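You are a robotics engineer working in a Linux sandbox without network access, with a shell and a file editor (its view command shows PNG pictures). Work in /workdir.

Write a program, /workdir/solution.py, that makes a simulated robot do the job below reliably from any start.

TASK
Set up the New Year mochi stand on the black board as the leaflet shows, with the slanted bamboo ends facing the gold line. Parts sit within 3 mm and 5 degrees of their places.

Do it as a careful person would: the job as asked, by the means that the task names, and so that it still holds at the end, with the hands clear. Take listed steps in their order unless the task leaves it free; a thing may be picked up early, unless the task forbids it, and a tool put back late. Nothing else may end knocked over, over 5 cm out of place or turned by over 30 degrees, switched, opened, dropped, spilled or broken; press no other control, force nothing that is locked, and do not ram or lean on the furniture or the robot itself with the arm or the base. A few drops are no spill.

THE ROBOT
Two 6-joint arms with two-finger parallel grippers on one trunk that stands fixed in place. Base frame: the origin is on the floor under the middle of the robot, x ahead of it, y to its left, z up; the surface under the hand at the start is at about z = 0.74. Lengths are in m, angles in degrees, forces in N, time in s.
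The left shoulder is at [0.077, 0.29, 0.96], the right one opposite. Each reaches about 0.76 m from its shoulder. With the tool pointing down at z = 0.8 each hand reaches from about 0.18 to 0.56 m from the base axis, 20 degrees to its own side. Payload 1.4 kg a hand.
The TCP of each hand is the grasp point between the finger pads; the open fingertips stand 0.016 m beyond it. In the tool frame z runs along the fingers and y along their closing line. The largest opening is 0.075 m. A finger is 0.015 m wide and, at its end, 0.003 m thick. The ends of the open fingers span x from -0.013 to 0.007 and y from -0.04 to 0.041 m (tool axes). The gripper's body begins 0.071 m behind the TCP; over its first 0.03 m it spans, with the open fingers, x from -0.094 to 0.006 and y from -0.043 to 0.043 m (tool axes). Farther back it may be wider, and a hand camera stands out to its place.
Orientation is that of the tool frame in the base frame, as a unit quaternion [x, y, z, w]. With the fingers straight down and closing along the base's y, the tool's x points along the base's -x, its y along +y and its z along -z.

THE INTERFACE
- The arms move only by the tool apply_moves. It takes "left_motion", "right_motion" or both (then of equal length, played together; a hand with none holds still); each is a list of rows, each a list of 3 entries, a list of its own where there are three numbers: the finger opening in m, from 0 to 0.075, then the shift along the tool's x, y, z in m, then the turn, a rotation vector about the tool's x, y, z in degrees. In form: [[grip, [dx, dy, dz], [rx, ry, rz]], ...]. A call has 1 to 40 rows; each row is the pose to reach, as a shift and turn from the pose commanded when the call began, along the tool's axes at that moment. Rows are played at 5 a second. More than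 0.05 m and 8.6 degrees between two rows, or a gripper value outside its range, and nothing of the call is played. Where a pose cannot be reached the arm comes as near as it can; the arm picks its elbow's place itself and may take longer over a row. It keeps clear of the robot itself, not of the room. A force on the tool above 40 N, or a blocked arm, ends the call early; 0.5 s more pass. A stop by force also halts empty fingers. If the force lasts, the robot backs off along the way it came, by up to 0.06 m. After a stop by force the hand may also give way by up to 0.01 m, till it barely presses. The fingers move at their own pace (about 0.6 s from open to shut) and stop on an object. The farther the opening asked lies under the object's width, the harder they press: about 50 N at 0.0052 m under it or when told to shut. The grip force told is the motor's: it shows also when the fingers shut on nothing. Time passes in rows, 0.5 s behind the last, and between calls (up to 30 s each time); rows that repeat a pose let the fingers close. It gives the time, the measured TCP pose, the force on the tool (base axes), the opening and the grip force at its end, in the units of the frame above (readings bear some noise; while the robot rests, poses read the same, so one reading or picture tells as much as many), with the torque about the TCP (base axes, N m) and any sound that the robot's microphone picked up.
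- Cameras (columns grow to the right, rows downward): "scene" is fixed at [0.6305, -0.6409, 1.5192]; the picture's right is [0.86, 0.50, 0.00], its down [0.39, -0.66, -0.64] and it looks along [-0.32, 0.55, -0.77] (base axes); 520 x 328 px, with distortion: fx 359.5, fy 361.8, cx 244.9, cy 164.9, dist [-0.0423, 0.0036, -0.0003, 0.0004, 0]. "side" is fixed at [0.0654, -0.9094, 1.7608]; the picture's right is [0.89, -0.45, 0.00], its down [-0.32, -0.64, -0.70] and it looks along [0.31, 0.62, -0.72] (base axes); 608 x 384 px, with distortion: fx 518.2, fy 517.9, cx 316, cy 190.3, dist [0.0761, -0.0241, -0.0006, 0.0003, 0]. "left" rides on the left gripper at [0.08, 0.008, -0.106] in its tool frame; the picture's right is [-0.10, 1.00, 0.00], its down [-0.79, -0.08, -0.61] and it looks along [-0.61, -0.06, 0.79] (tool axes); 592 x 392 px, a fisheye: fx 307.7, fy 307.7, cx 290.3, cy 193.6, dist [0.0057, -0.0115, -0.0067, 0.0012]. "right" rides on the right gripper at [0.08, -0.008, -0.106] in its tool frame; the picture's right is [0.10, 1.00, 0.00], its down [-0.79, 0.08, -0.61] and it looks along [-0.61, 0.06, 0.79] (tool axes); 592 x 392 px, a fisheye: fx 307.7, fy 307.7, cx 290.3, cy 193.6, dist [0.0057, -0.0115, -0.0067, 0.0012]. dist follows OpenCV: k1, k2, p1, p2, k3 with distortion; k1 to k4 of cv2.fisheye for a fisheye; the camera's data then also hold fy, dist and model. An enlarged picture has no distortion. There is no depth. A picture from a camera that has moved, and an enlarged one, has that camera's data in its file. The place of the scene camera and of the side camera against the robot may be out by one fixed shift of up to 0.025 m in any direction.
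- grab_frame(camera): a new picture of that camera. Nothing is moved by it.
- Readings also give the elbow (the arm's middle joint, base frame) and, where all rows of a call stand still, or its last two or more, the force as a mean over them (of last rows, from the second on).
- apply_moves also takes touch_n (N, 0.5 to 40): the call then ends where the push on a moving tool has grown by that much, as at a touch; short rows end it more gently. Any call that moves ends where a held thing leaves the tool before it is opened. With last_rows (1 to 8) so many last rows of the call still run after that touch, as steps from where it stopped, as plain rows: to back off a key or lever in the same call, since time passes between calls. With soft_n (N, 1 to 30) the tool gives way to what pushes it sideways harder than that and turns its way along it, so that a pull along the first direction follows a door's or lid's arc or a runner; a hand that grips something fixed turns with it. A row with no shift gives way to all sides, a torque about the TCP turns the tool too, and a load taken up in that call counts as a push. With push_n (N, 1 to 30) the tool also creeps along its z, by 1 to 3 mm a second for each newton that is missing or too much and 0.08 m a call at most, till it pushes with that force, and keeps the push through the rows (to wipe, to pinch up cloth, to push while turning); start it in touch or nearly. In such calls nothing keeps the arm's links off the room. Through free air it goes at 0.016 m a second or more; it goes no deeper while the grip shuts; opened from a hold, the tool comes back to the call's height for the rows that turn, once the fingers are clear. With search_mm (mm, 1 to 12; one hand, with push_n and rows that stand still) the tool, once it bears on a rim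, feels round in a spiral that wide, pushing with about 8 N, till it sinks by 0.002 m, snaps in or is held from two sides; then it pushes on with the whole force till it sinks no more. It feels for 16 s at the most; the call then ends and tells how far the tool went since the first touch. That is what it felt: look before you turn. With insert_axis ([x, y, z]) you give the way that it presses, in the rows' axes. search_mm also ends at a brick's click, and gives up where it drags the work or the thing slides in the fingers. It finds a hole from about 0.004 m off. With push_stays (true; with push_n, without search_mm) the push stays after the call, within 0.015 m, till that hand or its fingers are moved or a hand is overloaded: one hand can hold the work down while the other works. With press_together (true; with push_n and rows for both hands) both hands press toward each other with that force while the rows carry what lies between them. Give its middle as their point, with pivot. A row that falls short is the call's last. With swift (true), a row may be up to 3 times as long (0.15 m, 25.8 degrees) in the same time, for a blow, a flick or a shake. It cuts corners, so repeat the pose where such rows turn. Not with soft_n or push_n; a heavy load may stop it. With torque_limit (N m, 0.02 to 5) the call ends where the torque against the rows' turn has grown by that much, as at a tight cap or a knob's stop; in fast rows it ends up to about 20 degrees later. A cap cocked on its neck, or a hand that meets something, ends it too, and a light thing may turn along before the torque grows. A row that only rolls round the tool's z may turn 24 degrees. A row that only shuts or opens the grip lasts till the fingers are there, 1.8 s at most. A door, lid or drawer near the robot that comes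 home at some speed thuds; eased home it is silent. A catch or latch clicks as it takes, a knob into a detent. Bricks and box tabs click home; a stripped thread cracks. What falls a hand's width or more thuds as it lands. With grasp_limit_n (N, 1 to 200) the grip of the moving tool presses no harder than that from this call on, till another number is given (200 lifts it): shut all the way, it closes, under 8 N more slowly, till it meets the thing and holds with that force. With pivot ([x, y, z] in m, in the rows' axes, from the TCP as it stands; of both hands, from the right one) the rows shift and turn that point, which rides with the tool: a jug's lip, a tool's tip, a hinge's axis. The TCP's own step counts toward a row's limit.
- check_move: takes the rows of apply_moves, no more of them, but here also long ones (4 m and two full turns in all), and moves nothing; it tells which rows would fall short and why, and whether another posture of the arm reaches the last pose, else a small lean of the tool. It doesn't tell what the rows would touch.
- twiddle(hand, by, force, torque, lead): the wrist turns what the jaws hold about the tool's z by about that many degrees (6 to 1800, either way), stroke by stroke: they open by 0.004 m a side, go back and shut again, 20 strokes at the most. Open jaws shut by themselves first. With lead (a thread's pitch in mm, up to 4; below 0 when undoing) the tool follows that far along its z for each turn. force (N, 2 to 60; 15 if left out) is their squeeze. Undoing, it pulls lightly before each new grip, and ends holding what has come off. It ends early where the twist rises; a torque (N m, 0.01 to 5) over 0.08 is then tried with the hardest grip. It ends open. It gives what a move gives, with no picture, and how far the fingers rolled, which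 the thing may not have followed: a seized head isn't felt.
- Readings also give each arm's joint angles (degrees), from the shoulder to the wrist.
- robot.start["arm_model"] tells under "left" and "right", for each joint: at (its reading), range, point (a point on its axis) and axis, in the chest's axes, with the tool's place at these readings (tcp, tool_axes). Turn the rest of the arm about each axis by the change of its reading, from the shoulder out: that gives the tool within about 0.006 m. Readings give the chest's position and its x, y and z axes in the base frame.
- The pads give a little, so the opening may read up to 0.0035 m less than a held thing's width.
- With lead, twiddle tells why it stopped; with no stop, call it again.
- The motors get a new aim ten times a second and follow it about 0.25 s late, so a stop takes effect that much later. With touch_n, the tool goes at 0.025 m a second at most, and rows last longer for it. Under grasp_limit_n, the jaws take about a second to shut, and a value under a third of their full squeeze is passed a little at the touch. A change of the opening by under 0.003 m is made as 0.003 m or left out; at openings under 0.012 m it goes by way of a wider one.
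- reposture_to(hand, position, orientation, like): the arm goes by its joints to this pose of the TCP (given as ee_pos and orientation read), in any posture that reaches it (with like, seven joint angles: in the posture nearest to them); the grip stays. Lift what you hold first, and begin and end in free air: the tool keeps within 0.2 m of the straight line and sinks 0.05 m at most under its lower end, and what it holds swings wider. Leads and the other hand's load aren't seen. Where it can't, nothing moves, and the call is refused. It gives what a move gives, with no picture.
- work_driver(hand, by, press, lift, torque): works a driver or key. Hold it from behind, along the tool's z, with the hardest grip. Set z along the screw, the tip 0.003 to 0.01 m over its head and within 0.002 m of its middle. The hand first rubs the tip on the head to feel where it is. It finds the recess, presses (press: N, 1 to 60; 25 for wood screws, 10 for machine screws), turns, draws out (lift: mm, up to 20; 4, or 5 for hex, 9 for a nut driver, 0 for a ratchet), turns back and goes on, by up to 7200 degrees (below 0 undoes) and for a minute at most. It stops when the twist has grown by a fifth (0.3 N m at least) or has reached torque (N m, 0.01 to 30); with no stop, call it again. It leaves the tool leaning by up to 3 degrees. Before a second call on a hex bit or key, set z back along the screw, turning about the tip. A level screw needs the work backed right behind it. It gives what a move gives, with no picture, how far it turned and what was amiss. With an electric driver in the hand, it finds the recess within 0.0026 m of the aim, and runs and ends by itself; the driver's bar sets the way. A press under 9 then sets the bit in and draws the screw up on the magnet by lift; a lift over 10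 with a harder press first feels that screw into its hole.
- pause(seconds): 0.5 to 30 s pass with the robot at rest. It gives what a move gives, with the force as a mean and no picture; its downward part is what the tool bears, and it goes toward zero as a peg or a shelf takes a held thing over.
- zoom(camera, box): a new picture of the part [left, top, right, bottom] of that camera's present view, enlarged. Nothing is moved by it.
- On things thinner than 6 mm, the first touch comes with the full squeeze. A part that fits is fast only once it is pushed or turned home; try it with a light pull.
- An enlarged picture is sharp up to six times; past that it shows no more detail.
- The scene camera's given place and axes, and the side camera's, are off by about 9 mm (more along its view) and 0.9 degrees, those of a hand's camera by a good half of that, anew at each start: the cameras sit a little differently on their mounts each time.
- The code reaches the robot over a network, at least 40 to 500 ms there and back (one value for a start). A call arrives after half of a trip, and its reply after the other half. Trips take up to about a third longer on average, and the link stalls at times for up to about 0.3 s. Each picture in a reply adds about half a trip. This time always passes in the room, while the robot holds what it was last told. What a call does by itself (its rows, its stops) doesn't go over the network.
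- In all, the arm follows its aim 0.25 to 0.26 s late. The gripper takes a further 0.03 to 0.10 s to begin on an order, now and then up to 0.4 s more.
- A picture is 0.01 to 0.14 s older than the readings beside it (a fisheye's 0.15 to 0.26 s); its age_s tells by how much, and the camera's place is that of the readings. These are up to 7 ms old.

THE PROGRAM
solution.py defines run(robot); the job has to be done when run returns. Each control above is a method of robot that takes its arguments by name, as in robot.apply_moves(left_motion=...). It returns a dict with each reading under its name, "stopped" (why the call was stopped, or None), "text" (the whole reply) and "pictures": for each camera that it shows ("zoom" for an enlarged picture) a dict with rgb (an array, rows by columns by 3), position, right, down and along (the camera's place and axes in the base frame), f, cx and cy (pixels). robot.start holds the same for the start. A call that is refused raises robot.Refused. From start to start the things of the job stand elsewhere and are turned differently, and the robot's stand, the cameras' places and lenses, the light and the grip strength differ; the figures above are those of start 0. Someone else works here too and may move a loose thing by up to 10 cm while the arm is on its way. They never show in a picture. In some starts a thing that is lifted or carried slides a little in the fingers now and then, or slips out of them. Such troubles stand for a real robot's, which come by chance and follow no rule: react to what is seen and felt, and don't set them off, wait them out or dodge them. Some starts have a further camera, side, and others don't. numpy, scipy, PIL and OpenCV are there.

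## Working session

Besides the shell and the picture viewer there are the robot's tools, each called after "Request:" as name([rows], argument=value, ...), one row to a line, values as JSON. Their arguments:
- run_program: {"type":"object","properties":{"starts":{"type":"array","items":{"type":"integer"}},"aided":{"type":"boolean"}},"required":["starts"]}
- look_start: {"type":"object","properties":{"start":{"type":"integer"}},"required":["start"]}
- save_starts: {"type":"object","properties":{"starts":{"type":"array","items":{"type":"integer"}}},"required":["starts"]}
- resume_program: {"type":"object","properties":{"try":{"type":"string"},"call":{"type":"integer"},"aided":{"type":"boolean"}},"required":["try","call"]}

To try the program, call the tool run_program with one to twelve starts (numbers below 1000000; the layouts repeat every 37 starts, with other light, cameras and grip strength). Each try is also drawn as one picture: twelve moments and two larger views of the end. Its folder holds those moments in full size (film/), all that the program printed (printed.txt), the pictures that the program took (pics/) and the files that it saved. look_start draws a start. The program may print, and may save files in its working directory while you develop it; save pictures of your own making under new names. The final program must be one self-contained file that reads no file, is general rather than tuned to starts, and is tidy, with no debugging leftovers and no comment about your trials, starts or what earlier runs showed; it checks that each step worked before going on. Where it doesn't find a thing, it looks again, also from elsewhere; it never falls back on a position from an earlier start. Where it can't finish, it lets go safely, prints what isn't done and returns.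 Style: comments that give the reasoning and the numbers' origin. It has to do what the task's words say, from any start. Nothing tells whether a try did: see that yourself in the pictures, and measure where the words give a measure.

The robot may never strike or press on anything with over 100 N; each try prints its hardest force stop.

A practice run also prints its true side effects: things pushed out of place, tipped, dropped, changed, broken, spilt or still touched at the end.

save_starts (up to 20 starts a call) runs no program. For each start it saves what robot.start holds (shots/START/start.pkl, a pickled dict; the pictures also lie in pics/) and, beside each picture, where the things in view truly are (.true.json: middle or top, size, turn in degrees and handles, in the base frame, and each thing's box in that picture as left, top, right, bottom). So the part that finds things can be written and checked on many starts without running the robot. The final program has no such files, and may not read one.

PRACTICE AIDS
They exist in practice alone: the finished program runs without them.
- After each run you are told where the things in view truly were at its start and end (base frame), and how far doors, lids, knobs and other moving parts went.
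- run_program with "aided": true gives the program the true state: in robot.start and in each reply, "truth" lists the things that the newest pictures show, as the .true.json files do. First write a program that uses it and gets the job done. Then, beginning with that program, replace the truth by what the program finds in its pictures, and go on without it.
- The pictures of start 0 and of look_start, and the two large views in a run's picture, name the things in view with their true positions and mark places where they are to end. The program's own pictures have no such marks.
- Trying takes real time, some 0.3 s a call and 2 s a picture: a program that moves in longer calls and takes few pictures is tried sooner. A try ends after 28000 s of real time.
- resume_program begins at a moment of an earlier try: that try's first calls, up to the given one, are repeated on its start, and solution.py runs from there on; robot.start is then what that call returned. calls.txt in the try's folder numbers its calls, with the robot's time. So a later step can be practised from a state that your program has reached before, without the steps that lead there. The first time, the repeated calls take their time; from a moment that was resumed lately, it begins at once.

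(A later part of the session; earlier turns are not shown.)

```bash
cd /workdir; cat src/90_job.py
```

```text
# ---------------------------------------------------------------- the job

# Poses of the tool as (ahead, outward, height, heading inward, lean), well above all that stands on the table.
PARK = 0.22, 0.52, 0.99, -50, 0
TOURS = ([(0.30, 0.44, 0.99, -10, 5), (0.36, 0.38, 1.0, 0, 27), (0.36, 0.12, 1.0, 15, 27), (0.31, 0.16, 0.99, 10, 5)],
         [(0.26, 0.30, 0.98, 25, -5), (0.38, 0.24, 1.02, -30, 25), (0.38, 0.42, 1.02, 35, 25), (0.27, 0.05, 0.98, -15, 0)])
ACCEPTED = 0.67  # of the 3 mm and 5 degrees allowed; the rest is left for the error of measuring, up to 1 mm
LET_GO = 3 * MM  # over its place, for a part that needs no pushing in: the arm's corrections must not drag it
CAGE = 3.5 * MM  # the fan's play between the fingers as it is let go


def lookout(arm, ahead, outward, height, heading, lean):
    R = turn(2, arm.kin.sign * heading * DEG) @ turn(1, -lean * DEG) @ FINGERS_DOWN
    return pose(R, (ahead, -arm.kin.sign * outward, height))


def tolerances(x, y, z, degrees):
    return np.array([x * MM, y * MM, z * MM] + [degrees * DEG] * 3)


class Job:
    def __init__(self, robot):
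        self.arms = [Arm(robot, side) for side in ("left", "right")]
        self.scene = Scene(self.arms)
        self.eyes = Eyes(robot, self.scene)
        self.troubles = Trouble, robot.Refused
        self.setbacks = 0  # since a part was last taken up

    # Getting about

    def move(self, arm, motion, *arguments):
        """Runs a motion. A soft load that settles in the grip is taken for a lost one; if it is still there, the motion goes on."""
        for _ in range(3):
            stopped = motion(*arguments)
            self.scene.carry_loads()
            if stopped and "left the tool" in stopped:
                arm.await_fingers()
            for hand in self.arms:
                if hand.load and not hand.feels_load():
                    raise Lost(hand.load, "has slipped out of the fingers")
            if not stopped:
                return
            if "left the tool" not in stopped:
                break
        raise Trouble(f"the {arm.side} arm: {stopped}")

    def go(self, arm, *tools):
        """Goes to the first of these poses to which there is a clear way."""
        def travel():
            way = next(filter(None, (self.scene.way(arm, arm.joints_for(T)) for T in tools)), None)
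            return arm.travel(*way) if way else "no clear way"

        if arm.astray:
            arm.reposture(arm.tool())
        arm.drift = np.eye(4)
        self.move(arm, travel)

    def go_to_look(self, arm, *tools):
        arm.grip = arm.grip if arm.load else OPEN
        self.go(arm, *tools)

    def go_to_best(self, arm, viewpoints):
        self.go_to_look(arm, *(T for _, T in sorted(viewpoints, key=lambda viewpoint: viewpoint[0])[:10]))

    def park(self, arm):
        if np.linalg.norm(offset(arm.tool(), lookout(arm, *PARK))[:3]) > 0.03:
            self.go(arm, lookout(arm, *PARK))

    # Looking round

    def tour(self, poses):
        views = []
        for arm in self.arms:
            self.park(arm.other)
            for where in poses:
                self.go_to_look(arm, lookout(arm, *where))
                views.append(self.eyes.whole(arm))
        return views

    def survey(self):
        """Looks over the table for all that isn't known; if something stays hidden, from other places too."""
        scene, views = self.scene, []
        for poses in TOURS:
            views += self.tour(poses)
            if scene.board.pose is None and not self.eyes.calibrate(views):
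                continue
            if scene.leaflet.pose is None:
                self.eyes.find_leaflet(views, poses is TOURS[-1])
            # The plainest colours first: what is known can't be taken for something else.
            for part in sorted(scene.parts, key=lambda part: part.patch.colour is IS_DARK):
                found = part.pose is None and self.eyes.find(part, views)
                if found:
                    self.note(part, found.pose)
            if all(thing.pose is not None for thing in (scene.leaflet, *scene.parts)):
                return
        for thing in scene.board, scene.due():
            if thing.pose is None:
                self.setbacks += 2
                raise Trouble(f"the {thing.name} is nowhere to be seen")

    def note(self, part, T):
        if part is self.scene.fan and T[2, 0] > 0.9:  # its faces look alike, so the upper one is taken for its front
            T = T @ standing(0, 0, 0, np.pi)
        part.pose, part.lost, hand = T, False, self.scene.hand_with(part)
        if hand:
            hand.hold = inv(hand.tool()) @ T
        elif part is self.scene.fan and lean_of(T) < 15 * DEG and not self.scene.on_board(part):
            self.scene.holder.pose = standing(*T[:2, 3], TABLE_Z, yaw_of(T))

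    def find_again(self, part):
        """Looks from above, with one hand and then the other, round the place where a lost part was last."""
        last = apply(part.pose, part.middle)
        part.pose = None
        for arm in sorted(self.arms, key=lambda arm: arm.kin.sign * last[1]):
            self.park(arm.other)
            places = self.scene.viewpoints(arm, np.array([[*last[:2], BOARD_Z]]), 0.36)
            places = [(cost + lean_of(-T), T) for cost, T in places if T[2, 3] > 0.95]
            if places:
                self.go_to_best(arm, places)
                view = self.eyes.whole(arm)
                found = self.eyes.find(part, [view], last)
                if found and sureness(found) > GOOD:
                    part.pose, seen = found.pose, None
                    if part.name == "orange":  # only enlarged does its leaf tell which way up it is
                        seen = self.eyes.measure(part, [view], spread(2, 2, 7, 10), part.tumbled(found.pose))
                    return self.note(part, found.pose if seen is None else seen)

    def watch(self, arm, part):
        """Brings a free hand's camera before a part, and before the face of the fan, whose own hand sees it edge-on."""
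        points = apply(part.pose, part.points[::len(part.points) // 24 + 1])
        facing = 3 * part.pose[:3, 0] * (part is self.scene.fan)
        self.go_to_best(arm, [(cost - abs(unit(points.mean(0) - (T @ arm.seat())[:3, 3]) @ facing), T)
                              for distance in (0.23, 0.3) for cost, T in self.scene.viewpoints(arm, points, distance, [part])])

    def look(self, arms, part, spread, guesses=None, needs_board=False):
        """Measures a part from where these hands are; over the board, against the board. None if it doesn't show."""
        views = [self.eyes.whole(arm) for arm in arms]
        if self.scene.on_board(part):
            views = [view for view in views if self.eyes.see_board(view)] or ([] if needs_board else views)
        return self.eyes.measure(part, views, spread, guesses and guesses(part.pose)) if views else None

    def see_load(self, arm, watchers):
        """Measures how a hand holds its load, which may have slid down by some 16 mm and tipped between the pads.
        Tells whether it was seen."""
        part, tool, known = arm.load, arm.tool(), arm.hold
        if part.sink:
            # A posy's stalks are in the hand's shadow and the fan is flat between the pads, so these keep their heading.
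            likely = spread(2, 3, 3, 0.7 if part.turns == 1 else 3)
        else:
            pads = pose(np.c_[np.cross(tool[:3, 1], UP), tool[:3, 1], UP], apply(tool, FINGERTIPS * 2 / 3))
            arm.hold = arm.first_hold
            likely = spread_about(tool @ arm.hold, pads, (1.2, 0.5, 2.5), (4, 3, 3 if part.turns == 1 else 1))
        if "mochi" in part.name:
            narrowing = (arm.width + 2 * MM) / np.ptp(part.box[:, 0])  # the pads give by 2 mm
            part.shape = squashed(part.free_shape, inv(arm.hold)[:3, 1], narrowing)
        seen = self.look(watchers, part, likely, lambda T: [shifted(T, -drop * MM * UP) for drop in (0, 8, 16)],
                         needs_board=arm in watchers)
        if seen is not None and not part.sink and watchers == [arm]:
            # A round outline tells its direction well but not its distance; that follows from its sliding only downward.
            middle, expected = apply(seen, part.middle), apply(arm.tool() @ arm.first_hold, part.middle)
            sight = middle - (arm.tool() @ arm.seat())[:3, 3]
            seen = shifted(seen, sight * ((expected - middle)[:2] @ sight[:2]) / (sight[:2] @ sight[:2]))
        self.note(part, arm.tool() @ known if seen is None else seen)
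        return seen is not None

    # Taking

    def close_in(self, part, move, trusting=False):
        """Brings an open hand round a part, with a look before and after. Tells whether the part was as expected."""
        arm, planned, is_fan = move.arm, part.pose, part is self.scene.fan
        arm.grip = opening_for(move.width)
        self.go(arm, stand_off(part, part.pose, part.pose @ move.grip))
        # From afar, the heading of a posy or of the orange is easily mistaken; edge-on, the fan's can't be bettered.
        yaws = range(0, 360, 30) if part.turns == 1 and not is_fan else [0]
        lean = 0.7 if lean_of(planned) < 4 * DEG else 5
        seen = self.look([arm], part, spread(3, 2, lean, 1.5 if is_fan else 10),
                         lambda T: [T @ standing(0, 0, 0, yaw * DEG) for yaw in yaws])
        if seen is not None:
            self.note(part, seen)
        elif self.scene.hand_with(part):  # seen a moment ago; edge-on, it may not stand out
            trusting = True
        else:
            raise Lost(part, "isn't where it was")
        if not near(part.pose, planned, 8, 8):
            return False
        self.move(arm, arm.approach, part.pose @ move.grip)
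        seen = self.look([arm], part, spread(1.5, 1.5, 0.7, 1))
        if seen is not None and near(seen, part.pose, 5, 8):
            self.note(part, seen)
        elif not trusting:
            self.back_off(arm, part)
            return False
        return True

    def back_off(self, arm, part):
        self.move(arm, arm.line, stand_off(part, part.pose, arm.tool()), 0.05)

    def grasp(self, part, move):
        arm = move.arm
        arm.settle(part.pose @ move.grip, FINGERTIPS, tolerances(2.5, 2.5, 1.7, 4), 2)
        if part.squeeze < 7:  # from close by, the fingers meet soft food more slowly
            arm.set_grip(move.width + 4 * MM, grasp_limit_n=part.squeeze)
        arm.set_grip(0, 3, grasp_limit_n=part.squeeze)
        if part.squeeze < 7:
            arm.await_fingers()
        for _ in range(3):  # a mochi gives by 4.5 mm or more; fingertips that rub on the table stall before that
            if "mochi" in part.name and arm.width > move.width - 3.5 * MM:
                arm.line(shifted(arm.tool(), MM * UP), 0.004)
                arm.await_fingers()
        if not (arm.feels_load() and 0.7 * move.width - 2 * MM < arm.width < move.width + 4 * MM):
            width = arm.width
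            arm.set_grip(opening_for(move.width))
            self.back_off(arm, part)
            raise Trouble(f"the fingers closed to {width / MM:.0f} mm on the {part.name}")
        # The fingers centre the part between them, and lay the fan flat.
        hold = inv(arm.tool()) @ part.pose
        if part is self.scene.fan:
            hold = pose(rotm(np.cross((hold @ move.grip)[:3, 1], (0, 1, 0)))) @ hold
        arm.hold = arm.first_hold = shifted(hold, (0, -(hold @ move.grip)[1, 3], 0))
        arm.load, arm.span, part.done, self.setbacks = part, move.width, False, 0

    def take(self, part, direct):
        """Lifts a part; returns the move planned for it."""
        for attempt in range(5):
            move = self.scene.plan(part, direct)
            arm = move.arm
            self.park(arm.other)
            try:
                if self.close_in(part, move, trusting=attempt >= 2):  # from the grip, the hand may hide too much of it
                    self.grasp(part, move)
                    self.move(arm, arm.line, shifted(arm.tool(), (0.045 if part is self.scene.fan else 0.03) * UP), 0.04)
                    return move
            except self.troubles:
                part.doubt(arm, move.grip)
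                raise
        raise Lost(part, "is seen somewhere else each time")

    # Putting

    def deliver(self, part, move, direct):
        """Carries a held part to the move's goal and leaves it there. One that has slid may need a new plan."""
        for _ in range(5):
            arm = move.arm
            self.park(arm.other)
            self.go(arm, *self.stagings(move))
            watchers = [arm]
            if part is self.scene.fan or not self.see_load(arm, watchers):
                self.watch(arm.other, part)
                watchers = [arm.other] if move.taker else [arm, arm.other]
                if not self.see_load(arm, watchers) and (move.sink or move.taker):
                    if part is self.scene.parts[0]:  # while the board is bare, it may have been moved
                        self.scene.board.pose = None
                    raise Trouble(f"the {part.name} or its place doesn't show as it should")
            if not near(inv(arm.hold), move.grip, 7, 6):
                move = self.scene.plan(part, direct)
            elif move.taker:
                self.hand_over(part, move)
                move = self.scene.plan(part)
            else:
                self.put(part, move, watchers)
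                return self.check(part, watchers)
        raise Trouble(f"the {part.name} doesn't get to its place")

    def stagings(self, move):
        """Poses of the tool for the end of a carry, the best first. The fan's slot is only 12 mm from the dish,
        too near for a fast arm, so the fan stops farther back or, if that is too far for the arm, higher up."""
        arm, hover = move.arm, 0 if move.taker else move.sink + HOVER
        shifts = [(0.012, 0, hover), (0, 0, hover + 0.07)] if arm.load is self.scene.fan and move.sink else []
        tools = [shifted(move.goal, shift) @ inv(arm.hold) for shift in shifts + [(0, 0, hover)]]
        tools = [T for T in tools if arm.room(arm.joints_for(T)) > 0]
        return sorted(tools, key=lambda T: -min(arm.room(arm.joints_for(T)), 14 * DEG))

    def hand_over(self, part, move):
        if not any(self.close_in(part, move.taker, trusting) for trusting in (False, True)):
            raise Trouble(f"the other hand doesn't get to the {part.name}")
        self.grasp(part, move.taker)
        self.release(move.arm)

    def put(self, part, move, watchers):
        """Lowers a held part onto or into the move's goal, and lets go once it is there."""
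        arm, sink, board = move.arm, move.sink, self.scene.board
        place = inv(board.pose) @ move.goal
        across = 0.7 if sink or self.scene.on_board(part) else 5
        tolerance = tolerances(across, across, 3 if sink else 1.7, 2)

        def goal(height):
            return shifted(board.pose @ place, height * UP)

        def tool(height):
            return goal(height) @ inv(arm.hold)

        def miss(height):
            return offset(arm.tool() @ arm.hold, goal(height))

        for leeway in 2, 2, 3, 5:
            for _ in range(2):
                if not near(arm.tool(), tool(sink + HOVER), 5, 4):
                    self.move(arm, arm.line, tool(sink + HOVER), 0.03)
                    self.see_load(arm, watchers)
            if sink:
                self.move(arm, arm.approach, tool(sink + 6 * MM))
                if miss(sink)[2] > MM:
                    arm.settle(tool(max(miss(0)[2], sink + 3 * MM)), arm.hold[:3, 3], tolerance, 4)
                self.move(arm, arm.line, tool(-4 * MM), 0.01)
                if miss(0)[2] > 1.6 * MM:
                    self.move(arm, arm.stir, tool(-6 * MM))
                self.see_load(arm, watchers)
                arrived = miss(0)[2] < 2.6 * MM  # the ledges in the mouths hold a part 4 mm up or more
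            else:
                self.move(arm, arm.approach, tool(LET_GO + MM))
                arm.settle(tool(LET_GO), arm.hold[:3, 3], tolerance, 4)
                arrived = np.all(np.abs(miss(LET_GO)) < leeway * tolerance)
            if arrived:
                return self.release(arm, goal(0))
        self.move(arm, arm.line, tool(sink + HOVER), 0.03)
        raise Trouble(f"the {part.name} won't go into its place")

    def release(self, arm, T=None):
        """The fan balances on a foot 4 mm thick, so it comes to rest between the fingers before they open wide."""
        part, arm.load = arm.load, None
        part.pose, part.shape = part.pose if T is None else T, part.free_shape
        if part is self.scene.fan:
            arm.set_grip(arm.span + CAGE, 6)
        arm.set_grip(opening_for(arm.span))
        self.back_off(arm, part)

    def steady_fan(self):
        """Tipped by over 1.3 degrees, the fan falls against the side of its slot. Nearly shut fingers stand it up again."""
        fan, move = self.scene.fan, self.scene.steadying()
        arm = move.arm
        self.park(arm.other)
        if self.close_in(fan, move, trusting=True):
            arm.settle(move.goal @ move.grip, FINGERTIPS, tolerances(0.7, 5, 5, 3), 5)
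            arm.set_grip(move.width + CAGE, 8)
            arm.set_grip(opening_for(move.width))
            fan.pose = move.goal
            self.back_off(arm, fan)
        self.watch(arm.other, fan)
        self.check(fan, self.arms)

    # Checking

    def check(self, part, watchers):
        """Measures a part that has been let go. After three tries the margin is given up, after six the trying."""
        seen = self.look(watchers, part, spread(2, 1.5, 1.5, 3), needs_board=True)
        if seen is None:
            self.watch(watchers[0], part)
            seen = self.look(watchers[:1], part, spread(3, 1.5, 3, 5), needs_board=True)
        if seen is None:
            raise Lost(part, "isn't where it was let go")
        self.note(part, seen)
        if self.scene.on_board(part) and part is self.scene.due():
            part.tries += 1
            part.done = self.scene.misplacement(part, seen) < (ACCEPTED if part.tries < 4 else 1 if part.tries < 7 else 3)

    def inspect(self):
        """A last look at the stand from both sides, and a closer one at what seems amiss. Tells whether all is in place."""
        scene = self.scene
        points = np.array([apply(part.pose, part.middle) for part in scene.parts])
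        for arm in self.arms:
            self.park(arm)
        for arm in self.arms:
            self.go_to_best(arm, [(cost - 2 * lean_of(-T), T) for cost, T in scene.viewpoints(arm, points, 0.28, scene.parts)
                                  if arm.kin.sign * (scene.board.pose - T @ arm.seat())[1, 3] > 0.12])
        views = [self.eyes.whole(arm) for arm in self.arms]
        for view in views:
            self.eyes.see_board(view)
        doubtful = [part for part in scene.parts if not self.stays(part, self.eyes.measure(part, views, spread(2, 1.5, 1.5, 3)))]
        for part in doubtful:
            arm = self.arms[int(part.pose[1, 3] < 0)]
            self.park(arm.other)
            self.watch(arm, part)
            seen = self.look([arm], part, spread(3, 1.5, 1.5, 5))
            if not self.stays(part, seen):
                part.done = False
                if seen is None:
                    raise Lost(part, "is no longer in its place")
                self.note(part, seen)
        return scene.due() is None

    def stays(self, part, seen):
        """Whether a placed part is still in its place. Little shows of one that carries others; they speak for it."""
        covered = self.scene.topmost(part) is not part
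        if seen is None:
            return covered
        return self.scene.misplacement(part, seen) < (3 if part.tries >= 7 else 1.5 if covered else 1)

    # The whole job

    def advance(self):
        """One step toward the finished stand. Tells whether it is finished."""
        scene, due = self.scene, self.scene.due()
        held = next((arm.load for arm in self.arms if arm.load), None)
        lost = next((part for part in scene.parts if part.lost and part.pose is not None), None)
        if scene.board.pose is None:
            self.survey()
        elif held:
            direct = held is due and self.setbacks < 2
            self.deliver(held, scene.plan(held, direct), direct)
        elif lost:
            self.find_again(lost)
        elif due is None:
            return self.inspect()
        elif due.pose is None:
            self.survey()
        elif due is scene.fan and scene.in_slot() and due.tries % 3:
            self.steady_fan()
        else:
            part = scene.topmost(due)
            try:
                move = self.take(part, part is due)
            except NoGrip:
                part = scene.hindrance(part)
                move = self.take(part, False)
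            self.deliver(part, move, part is due)
        return False

    def recover(self, trouble):
        """Takes note of what a trouble tells, and draws the hands away from the table."""
        self.setbacks += 1
        if isinstance(trouble, Lost) and not self.scene.hand_with(trouble.part):
            trouble.part.lost, trouble.part.done = True, False
        for arm in self.arms:
            if arm.load and not arm.feels_load():
                arm.load.lost, arm.load.shape, arm.load = True, arm.load.free_shape, None
            T = shifted(arm.tool(), 0.03 * (UP if arm.load else unit(UP - arm.tool()[:3, 2])))
            if arm.tool()[2, 3] < 0.9 and arm.room(arm.joints_for(T)) > 0:
                arm.line(T, 0.04)

    def set_down(self, arm):
        """Leaves a part that can't be placed where it is safe or, if it can't get there, on whatever is under it."""
        part = arm.load
        with contextlib.suppress(*self.troubles):
            move = self.scene.way_out(part)
            self.go(arm, *self.stagings(move))
            self.put(part, move, [arm])
        if arm.load:
            heights = np.arange(0, 0.3, 2 * MM)
            gaps = distances(apply(part.pose, part.points) - heights[:, None, None] * UP, 0, self.scene.bodies([part]))
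            arm.line(shifted(arm.tool(), -heights[np.argmax(gaps.min(1) < 0)] * UP), 0.02)
            self.release(arm)

    def work(self):
        """Does the job, or as much of it as it can, and clears the hands. Returns what isn't done."""
        finished, reason = False, "too many tries"
        for _ in range(60):
            try:
                finished = self.advance()
            except self.troubles as trouble:
                reason = str(trouble)
                with contextlib.suppress(*self.troubles):
                    self.recover(trouble)
            if finished or self.setbacks > 5:
                break
        for arm in sorted(self.arms, key=lambda arm: arm.load is not None):
            with contextlib.suppress(*self.troubles):
                if arm.load:
                    self.set_down(arm)
                self.park(arm)
        left = [part.name for part in self.scene.parts if not part.done or part.tries >= 7]
        return [f"not in its place: {', '.join(left)}"] * bool(left) + [f"not finished: {reason}"] * (not finished)


def run(robot):
    print("; ".join(Job(robot).work()) or "The mochi stand is set up.")
```

```bash
cd /workdir; cat src/70_planning.py
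```

```text
# ---------------------------------------------------------------- clearance, ways and plans

HOVER = 22 * MM      # a part's foot above the mouth of its place; slow descents this long land best
TRAVEL_ROOM = 0.022  # beside a moving arm, which trails its aim and cuts corners
TRAVEL_SPEED = 25 * DEG
LINK_RADIUS = 0.04
# The controller keeps this far from the axes of the other upper arm, forearm and wrist, as check_move shows.
LINK_GUARDS = 0.14, 0.11, 0.095
TRUNK = [cuboid((-200, 145), (-400, 400), (0, 930)), cuboid((-100, 115), (-100, 100), (930, 1700))]
# Other people's things stand farther along the bench, none within 0.58 m of the board's middle.
NEIGHBOURS = [cuboid((-300, 400), y, (-22, 80)) for y in ((570, 1200), (-1200, -570))]
NEIGHBOURS += [cuboid((80, 400), (540, 1200), (-22, 250))]

# A part's way to a goal with one grip. Sink: how deep it goes in there. Taker: the other hand's move, at a hand-over.
Move = collections.namedtuple("Move", "cost arm grip width goal sink taker", defaults=[None, 0, None])


def cheapest(moves):
    return min([Move(np.inf, None, None, None), *moves], key=lambda move: move.cost)


def hand_bodies(tool, opening):
    """The hand as posed groups of solids, the camera last."""
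    fingers = [(tool @ pose(p=(0, side * opening / 2, 0)), finger) for finger, side in zip(FINGERS, (1, -1))]
    return fingers + [(tool, PALM), (tool, CAMERA)]


def link_points(arm, joints):
    """The elbow, the middle of the forearm, and the two joints of the wrist."""
    points = arm.kin.links(joints)[1]
    return np.stack([points[..., 2, :], points[..., 2:4, :].mean(-2), points[..., 3, :], points[..., 4, :]], -2)


def arm_bodies(arm, joints, opening, radii=LINK_GUARDS):
    ball = lathe([(450, -1000), (1050, -420), (1050, 420), (450, 1000)], sides=8).points
    points = arm.kin.links(joints)[1]
    links = [Solid(np.vstack([radius * ball + points[i], radius * ball + points[i + 1]])) for i, radius in enumerate(radii, 1)]
    return [(np.eye(4), links)] + hand_bodies(arm.tool(joints), opening)


def arm_distances(arm, joints, opening, bodies, load=None):
    """Distances as above for the arm at a stack of joint angles; the load is points in the tool frame."""
    hand, needs = HAND_POINTS + HAND_SIDES * np.reshape(opening, (-1, 1, 1)) / 2, HAND_ROOM
    if load is not None:
        hand, needs = np.vstack([hand[0], load]), np.r_[needs, np.zeros(len(load))]
    points = np.concatenate([apply(arm.tool(joints), hand), link_points(arm, joints)], -2)
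    return distances(points, np.r_[needs, np.full(4, LINK_RADIUS)], bodies)


def stand_off(part, T, tool):
    """Where the hand starts toward a grip: halfway between above it and behind it, 25 mm over the part's top."""
    way = unit(UP - tool[..., :3, 2] - tool[..., :3, 1] * tool[..., 2:3, 1])  # in the plane between the fingers
    rise = apply(T, part.box)[..., 2].max(-1) - tool[..., 2, 3] + 0.016 * np.abs(tool[..., 2, 2]) + 0.025
    return shifted(tool, way * (rise / np.maximum(way[..., 2], 0.3))[..., None])


class Scene:
    """What is known of the bench, and what the arms can do on it."""

    def __init__(self, arms):
        self.arms, self.parts = arms, parts_in_order()
        arms[1].other, arms[0].other = arms
        self.board = Thing("board", board_shape(), Patch(IS_RED, 8, (600, 3500)))
        self.leaflet, self.holder = Thing("leaflet", leaflet_shape()), Thing("fan holder", holder_shape())
        self.fan = next(part for part in self.parts if part.name == "fan")

    def due(self):
        return next((part for part in self.parts if not part.done), None)

    def carry_loads(self):
        for arm in self.arms:
            if arm.load:
                arm.load.pose = arm.tool() @ arm.hold

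    def things(self, without=()):
        self.carry_loads()
        return [thing for thing in (self.board, self.leaflet, self.holder, *self.parts)
                if thing.pose is not None and thing not in without]

    def bodies(self, without=()):
        found = [(thing.pose, thing.shape.solids) for thing in self.things(without)] + [(np.eye(4), TRUNK)]
        if self.board.pose is not None:
            found.append((standing(*self.board.pose[:3, 3]), NEIGHBOURS))
        return found

    def bodies_for(self, arm):
        """All that this arm must keep off, the other arm included, and the points of its own load."""
        other = arm.other
        load = arm.load and apply(arm.hold, arm.load.points)
        return self.bodies([arm.load]) + arm_bodies(other, other.joints(), other.grip), load

    # Ways

    def way(self, arm, goal):
        """The shortest clear way to these joint angles, by way of poses above and behind its ends: its corners
        and its speed. Where no roomy way exists, one with half the room is taken at half the speed."""
        start = arm.joints()
        bodies, load = self.bodies_for(arm)
        ends = np.array([start, goal])
        end_room = arm_distances(arm, ends, arm.grip, bodies, load)
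        known = {}

        def clear(a, b, care):
            if (a.tobytes(), b.tobytes()) not in known:
                path = np.linspace(a, b, int(np.abs(b - a).max() / (2 * DEG)) + 2)
                gone = np.linalg.norm(arm.tool(path)[:, None, :3, 3] - arm.tool(ends)[:, :3, 3], axis=-1)
                known[a.tobytes(), b.tobytes()] = gone[..., None], arm_distances(arm, path, arm.grip, bodies, load)
            gone, room = known[a.tobytes(), b.tobytes()]
            # Near its ends a way may be as tight as they are.
            return np.all(room >= np.minimum((end_room - 2 * MM + 0.2 * care ** 2 * gone).min(1), care * TRAVEL_ROOM))

        def corners(joints):
            T = arm.tool(joints)
            back = unit((arm.kin.base - T[:3, 3]) * (1, 1, 0))
            shifts = np.array([up * UP + b * back for up in (0.03, 0.06, 0.1, 0.15, 0.21) for b in (0, 0.04, 0.09, 0.16)])
            found = arm.joints_for(shifted(T, shifts))
            found[:, 3] = np.minimum(found[:, 3], 80 * DEG)  # high up, the hand has to lean forward
            return [joints, *found[arm.room(found) > 3 * DEG]]

        def length(way):
            return np.linalg.norm(np.diff(way, axis=0) * (1, 1, 1, 0.5, 0.5, 0.3), axis=1).sum()

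        ways = sorted(((start, a, b, goal) for a in corners(start) for b in corners(goal)), key=length)
        for care, way in itertools.product((1, 0.5), ways):
            if clear(*way[:2], care) and clear(*way[2:], care) and clear(*way[1:3], care):
                return np.array(way), care * TRAVEL_SPEED
        return None

    def viewpoints(self, arm, points, distance, without=()):
        """Poses of the tool from which the camera sees these points from that far, clear of its fingers.
        Each has a cost that grows with what is hidden, and as the arm nears a joint's end or a thing."""
        headings, tilts = np.mgrid[-100:101:12.5, -30:51:10].reshape(2, -1) * DEG
        R, seat = turn(2, headings) @ turn(1, -tilts) @ FINGERS_DOWN, arm.seat()
        tools = pose(R, points.mean(0) - R @ apply(seat, distance * unit(np.array([0, -0.25, 1]))))
        joints, (bodies, _) = arm.joints_for(tools), self.bodies_for(arm)
        able = arm.room(joints) > 6 * DEG
        gaps = arm_distances(arm, joints[able], OPEN, bodies).min(-1) if able.any() else []
        other, found = arm.other, []
        screens = self.bodies(without) + arm_bodies(other, other.joints(), other.width, [LINK_RADIUS] * 3)
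        for T, q, gap in zip(tools[able], joints[able], gaps):
            if gap > 0.015:
                eye = (T @ seat)[:3, 3]
                hidden = np.any([solid.hides(apply(inv(B), eye), apply(inv(B), points), 0) for B, solids in screens for solid in solids], 0)
                found.append((3 * hidden.mean() + np.exp(-arm.room(q) / (15 * DEG)) + 40 * (FAR - gap), T))
        return found

    # Plans

    def effort(self, arm, part, T, grips, widths, bodies):
        """How awkward it is to take or leave a part at T with these grips: infinite if impossible, else a sum
        that grows as joints near their ends, as the hand leans, and as it nears something. Without bodies,
        only the joints are judged. T may be a stack."""
        tools = T @ grips
        # The grip is judged a little raised, as the fingertips may brush what the part stands on.
        stations = np.stack([shifted(tools, 3 * MM * UP), stand_off(part, T, tools), shifted(tools, (part.sink + HOVER) * UP)])
        joints = arm.joints_for(stations)
        room = arm.room(joints).min(0)
        cost = 2 * np.exp(-np.maximum(room, 0) / (6 * DEG)) + 0.2 * ((lean_of(-tools) - 15 * DEG) / (45 * DEG)) ** 2
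        # An arm that is nearly straight is soft up and down and can hardly correct its reach.
        cost = np.where(room > 2.5 * DEG, cost + 2 * np.exp(-np.maximum(joints[0, ..., 2] - 20 * DEG, 0) / (12 * DEG)), np.inf)
        able = np.isfinite(cost)
        if bodies and able.any():
            openings = opening_for(np.broadcast_to(widths, able.shape)[able])
            ways = np.stack([joints[0][able], (joints[0][able] + joints[1][able]) / 2, joints[1][able]])
            gaps = arm_distances(arm, ways, openings, bodies).min(0)
            cost[able] += np.where(gaps.min(-1) > 0, np.exp(-np.maximum(gaps, 0) / (5 * MM)).sum(-1), np.inf)
        return cost

    def efforts(self, part, poses, grips, widths):
        """The efforts by pose, arm and grip."""
        bodies = self.bodies([part])
        return np.array([[self.effort(arm, part, T, grips, widths, bodies) for arm in self.arms] for T in poses])

    def free_places(self, part):
        places = self.board.pose @ part.places
        taken = [other.pose[:3, 3] for other in self.parts if other.name == part.name and other is not part and other.pose is not None]
        return np.array([T for T in places if all(np.linalg.norm(T[:3, 3] - p) > 0.03 for p in taken)])

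    def drift_below(self, part):
        """How far the part that carries this one in the stack stands off its own place."""
        n = self.parts.index(part)
        return (self.parts[n - 1].pose - self.board.pose)[:3, 3] * (1, 1, 0) if 0 < n < 5 and self.parts[n - 1].done else np.zeros(3)

    def misplacement(self, part, seen):
        """How far a part seen there is from the nearest of its places, as a share of the 3 mm and 5 degrees allowed.
        In the stack, it has to suit both the board and the part below."""
        middle = pose(p=part.middle)
        misses = np.array([offset(part.alike(seen, T) @ middle, T @ middle) for T in self.free_places(part)])
        misses[:, 2] /= 2  # heights are measured less well, and only tell whether it has gone home
        misses[:, :3] = max(misses[:, :3], misses[:, :3] - self.drift_below(part), key=np.linalg.norm)
        return np.maximum(np.linalg.norm(misses[:, :3], axis=1) / (3 * MM), np.linalg.norm(misses[:, 3:], axis=1) / (5 * DEG)).min()

    def free_spots(self, part, rest=np.eye(4)):
        """Poses on the table, in front of the board or beside it, where a part can be set down in this way.
        They leave a hand room round the part that is due."""
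        board = self.board.pose[:3, 3] * (1, 1, 0)
        spots = board + np.mgrid[-0.17:0.06:0.02, -0.36:0.37:0.02, TABLE_Z:1].reshape(3, -1).T
        radius = np.linalg.norm(apply(rest, part.points)[:, :2], axis=1).max()
        room = distances(spots[:, None] + 0.015 * UP, radius, self.bodies([part]))[:, 1:].min(1) > 0.018
        room &= spots[:, 0] - radius > board[0] - 0.21
        if self.due() is not part and self.due().pose is not None:
            room &= np.linalg.norm(spots - self.due().pose[:3, 3], axis=1) > 0.15
        return pose(turn(2, np.arange(0, 360, 15) * DEG), spots[room, None]).reshape(-1, 4, 4) @ rest

    def hand_with(self, part):
        return next((arm for arm in self.arms if arm.load is part), None)

    def on_board(self, part):
        return self.board.shape.solids[0].distance(apply(inv(self.board.pose), part.pose[:3, 3]) * (1, 1, 0)) < 1e-6

    def in_holder(self):
        return (self.holder.pose is not None and not self.hand_with(self.fan)
                and near(self.fan.pose, self.holder.pose @ IN_HOLDER, 8, 10))

    def in_slot(self):
        return near(self.fan.pose, self.board.pose @ self.fan.places[0], 3, 5)

    def topmost(self, part):
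        """The highest part that rests on this one, or the part itself."""
        pile = [other for other in self.parts if other.pose is not None and not other.lost
                and np.linalg.norm((other.pose - part.pose)[:2, 3]) < 0.035]
        return max(pile, key=lambda other: apply(other.pose, other.middle)[2])

    def holds(self, part):
        """The grips that a part's next move can begin with: their costs for each arm, their poses, their widths."""
        hand = self.hand_with(part)
        if hand:
            costs = np.array([[0 if arm is hand else np.inf] for arm in self.arms])
            return costs, inv(hand.hold)[None], np.array([hand.span])
        return self.efforts(part, [part.pose], part.grips, part.widths)[0] + part.doubts, part.grips, part.widths

    def plan(self, part, direct=True):
        """The next move of a part: to its place if one grip serves at both ends, else to a change of grip."""
        places = shifted(self.free_places(part), self.drift_below(part) / 2)
        here, grips, widths = self.holds(part)
        there = self.efforts(part, places, grips, widths)
        k, a, g = np.unravel_index(np.argmin(here + there), there.shape)
        moves = [Move(here[a, g] + there[k, a, g], self.arms[a], grips[g], widths[g], places[k], part.sink)] * direct
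        firsts = self.easiest(here, grips, widths)
        if cheapest(moves).cost > 4:
            if self.hand_with(part):
                there = self.efforts(part, places, part.grips, part.widths)
            seconds = self.easiest(there.min(0) + part.doubts, part.grips, part.widths)
            if part is self.fan:
                moves += self.hand_overs(part, firsts, seconds)
            else:
                moves += self.relays(part, firsts, self.free_spots(part), seconds)
        if np.isinf(cheapest(moves).cost) and lean_of(part.pose) > 20 * DEG:
            moves = self.rightings(part, firsts)
        if np.isinf(cheapest(moves).cost):
            raise NoGrip(f"no grip takes the {part.name} toward its place")
        return cheapest(moves)

    def rightings(self, part, firsts):
        """Moves that stand a fallen part up on the table, or turn it as it lies so that a hand then can."""
        moves = self.relays(part, firsts, self.free_spots(part)) if part is not self.fan else []
        if np.isfinite(cheapest(moves).cost):
            return moves
        tilts = np.arctan2(-part.grips[:, 2, 0], -part.grips[:, 2, 2]) / DEG
        leans = np.where((tilts > 0) & (tilts < (115 if part is self.fan else 55)), lean_of(-part.pose @ part.grips), np.inf)
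        seconds = self.easiest(np.array([leans, leans]), part.grips, part.widths)
        return self.relays(part, firsts, self.free_spots(part, part.resting(part.pose[:3, :3])), seconds)

    def hindrance(self, part):
        """A part on the table without which this one could be taken."""
        loose = [other for other in self.parts if not (other.done or other.pose is None or other in (part, self.fan))]
        for other in sorted(loose, key=lambda other: np.linalg.norm((other.pose - part.pose)[:3, 3]))[:3]:
            T, other.pose = other.pose, None
            try:
                self.plan(part)
                return other
            except NoGrip:
                continue
            finally:
                other.pose = T
        raise NoGrip(f"no grip takes the {part.name} toward its place")

    def way_out(self, part):
        """The move that leaves a held part safely: the fan in its holder, any other on the table."""
        to_holder = part is self.fan and self.holder.pose is not None
        spots = (self.holder.pose @ IN_HOLDER)[None] if to_holder else self.free_spots(part)
        move = cheapest(self.relays(part, self.easiest(*self.holds(part)), spots))
        if np.isinf(move.cost):
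            raise NoGrip(f"there is no place to set the {part.name} down")
        return move._replace(sink=HOLDER_DEPTH * to_holder)

    def steadying(self):
        """The best way to have the fingers on both faces of the fan's leaf as it stands in its slot."""
        costs, grips, widths = self.holds(self.fan)
        move = cheapest(self.easiest(np.where(widths < 5 * MM, costs, np.inf), grips, widths))
        if np.isinf(move.cost):
            raise NoGrip("no hand gets to the fan's leaf")
        return move._replace(goal=self.board.pose @ self.fan.places[0])

    def easiest(self, costs, grips, widths):
        return [Move(costs[a, g], self.arms[a], grips[g], widths[g])
                for a in (0, 1) for g in np.argsort(costs[a])[:12] if np.isfinite(costs[a, g])]

    def costs_at(self, part, moves, spots, bodies=None):
        return np.array([move.cost + self.effort(move.arm, part, spots, move.grip, move.width, bodies) for move in moves])

    def relays(self, part, firsts, spots, seconds=None):
        """The best move with one of the first grips to one of the spots, where one of the second can take over."""
        def costs(spots, bodies):
            onward = 0 if seconds is None else self.costs_at(part, seconds, spots, bodies).min(0)
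            return self.costs_at(part, firsts, spots, bodies) + onward

        if not firsts or seconds == [] or not len(spots):
            return []
        # Clearance is slow to work out, so that is done for a sample of the spots that the joints allow.
        rough = costs(spots, None).min(0)
        order = np.argsort(rough)[:np.isfinite(rough).sum() + 1]
        spots = spots[order[np.unique((np.linspace(0, 0.7, 60) ** 2 * len(order)).astype(int))]]
        total = costs(spots, self.bodies([part]))
        i, k = np.unravel_index(np.argmin(total), total.shape)
        return [firsts[i]._replace(cost=total[i, k] + 1, goal=spots[k])]

    def hand_overs(self, part, firsts, seconds):
        """The fan can't stand by itself, so it goes from hand to hand in the air, low over the table.
        One that is picked up lying is passed leaning, as no hand gets low enough to hold it upright."""
        leans = (0, 25, 50) if not firsts or lean_of(-firsts[0].grip) > 65 * DEG else (0,)
        spots = np.array([standing(x, y, z, yaw * DEG) for x in np.arange(0.36, 0.49, 0.04) for y in np.arange(-0.24, 0.25, 0.06)
                          for z in (0.78, 0.82, 0.86) for yaw in range(-60, 61, 15)])
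        spots = np.vstack([spots @ pose(p=FAN_HUB * MM) @ pose(turn(1, lean * DEG)) @ pose(p=-FAN_HUB * MM) for lean in leans])
        bodies = self.bodies([part])
        spots = spots[distances(apply(spots, part.points), 0, bodies).min(1) > 0.035]
        pairs = [(giver, taker, min(self.passing(part, giver, taker), self.passing(part, taker, giver)))
                 for giver in firsts for taker in seconds if giver.arm is not taker.arm]
        pairs = [(giver._replace(cost=giver.cost + 1 + 4 * np.exp(-gap / (5 * MM))), taker) for giver, taker, gap in pairs if gap > 2 * MM]
        moves = []
        for giver, taker in sorted(pairs, key=lambda pair: pair[0].cost + pair[1].cost)[:12]:
            rough = self.costs_at(part, [giver, taker], spots).sum(0)
            best = spots[np.argsort(rough + 4 * spots[:, 2, 3])[:40]]
            total = self.costs_at(part, [giver, taker], best, bodies).sum(0) + 4 * (best[:, 2, 3] - 0.78)
            for k in np.argsort(total)[:np.isfinite(total).sum()]:
                joints = [move.arm.joints_for(best[k] @ move.grip) for move in (giver, taker)]
                links = distances(link_points(taker.arm, joints[1]), LINK_RADIUS, arm_bodies(giver.arm, joints[0], giver.width))
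                if links[1:].min() > 0.015:
                    moves.append(giver._replace(cost=total[k], goal=best[k], taker=taker))
                    break
        return moves

    @staticmethod
    def passing(part, moving, still):
        """The clearance between an open hand on its way to or from a part and the hand that holds it."""
        away = (stand_off(part, np.eye(4), moving.grip) - moving.grip)[:3, 3]
        tools = np.array([shifted(moving.grip, share * away) for share in (0, 0.15, 0.4)])
        hand = apply(tools, HAND_POINTS + HAND_SIDES * opening_for(moving.width) / 2)
        return distances(hand, HAND_ROOM / 2, hand_bodies(still.grip, still.width))[:, 1:].min()
```

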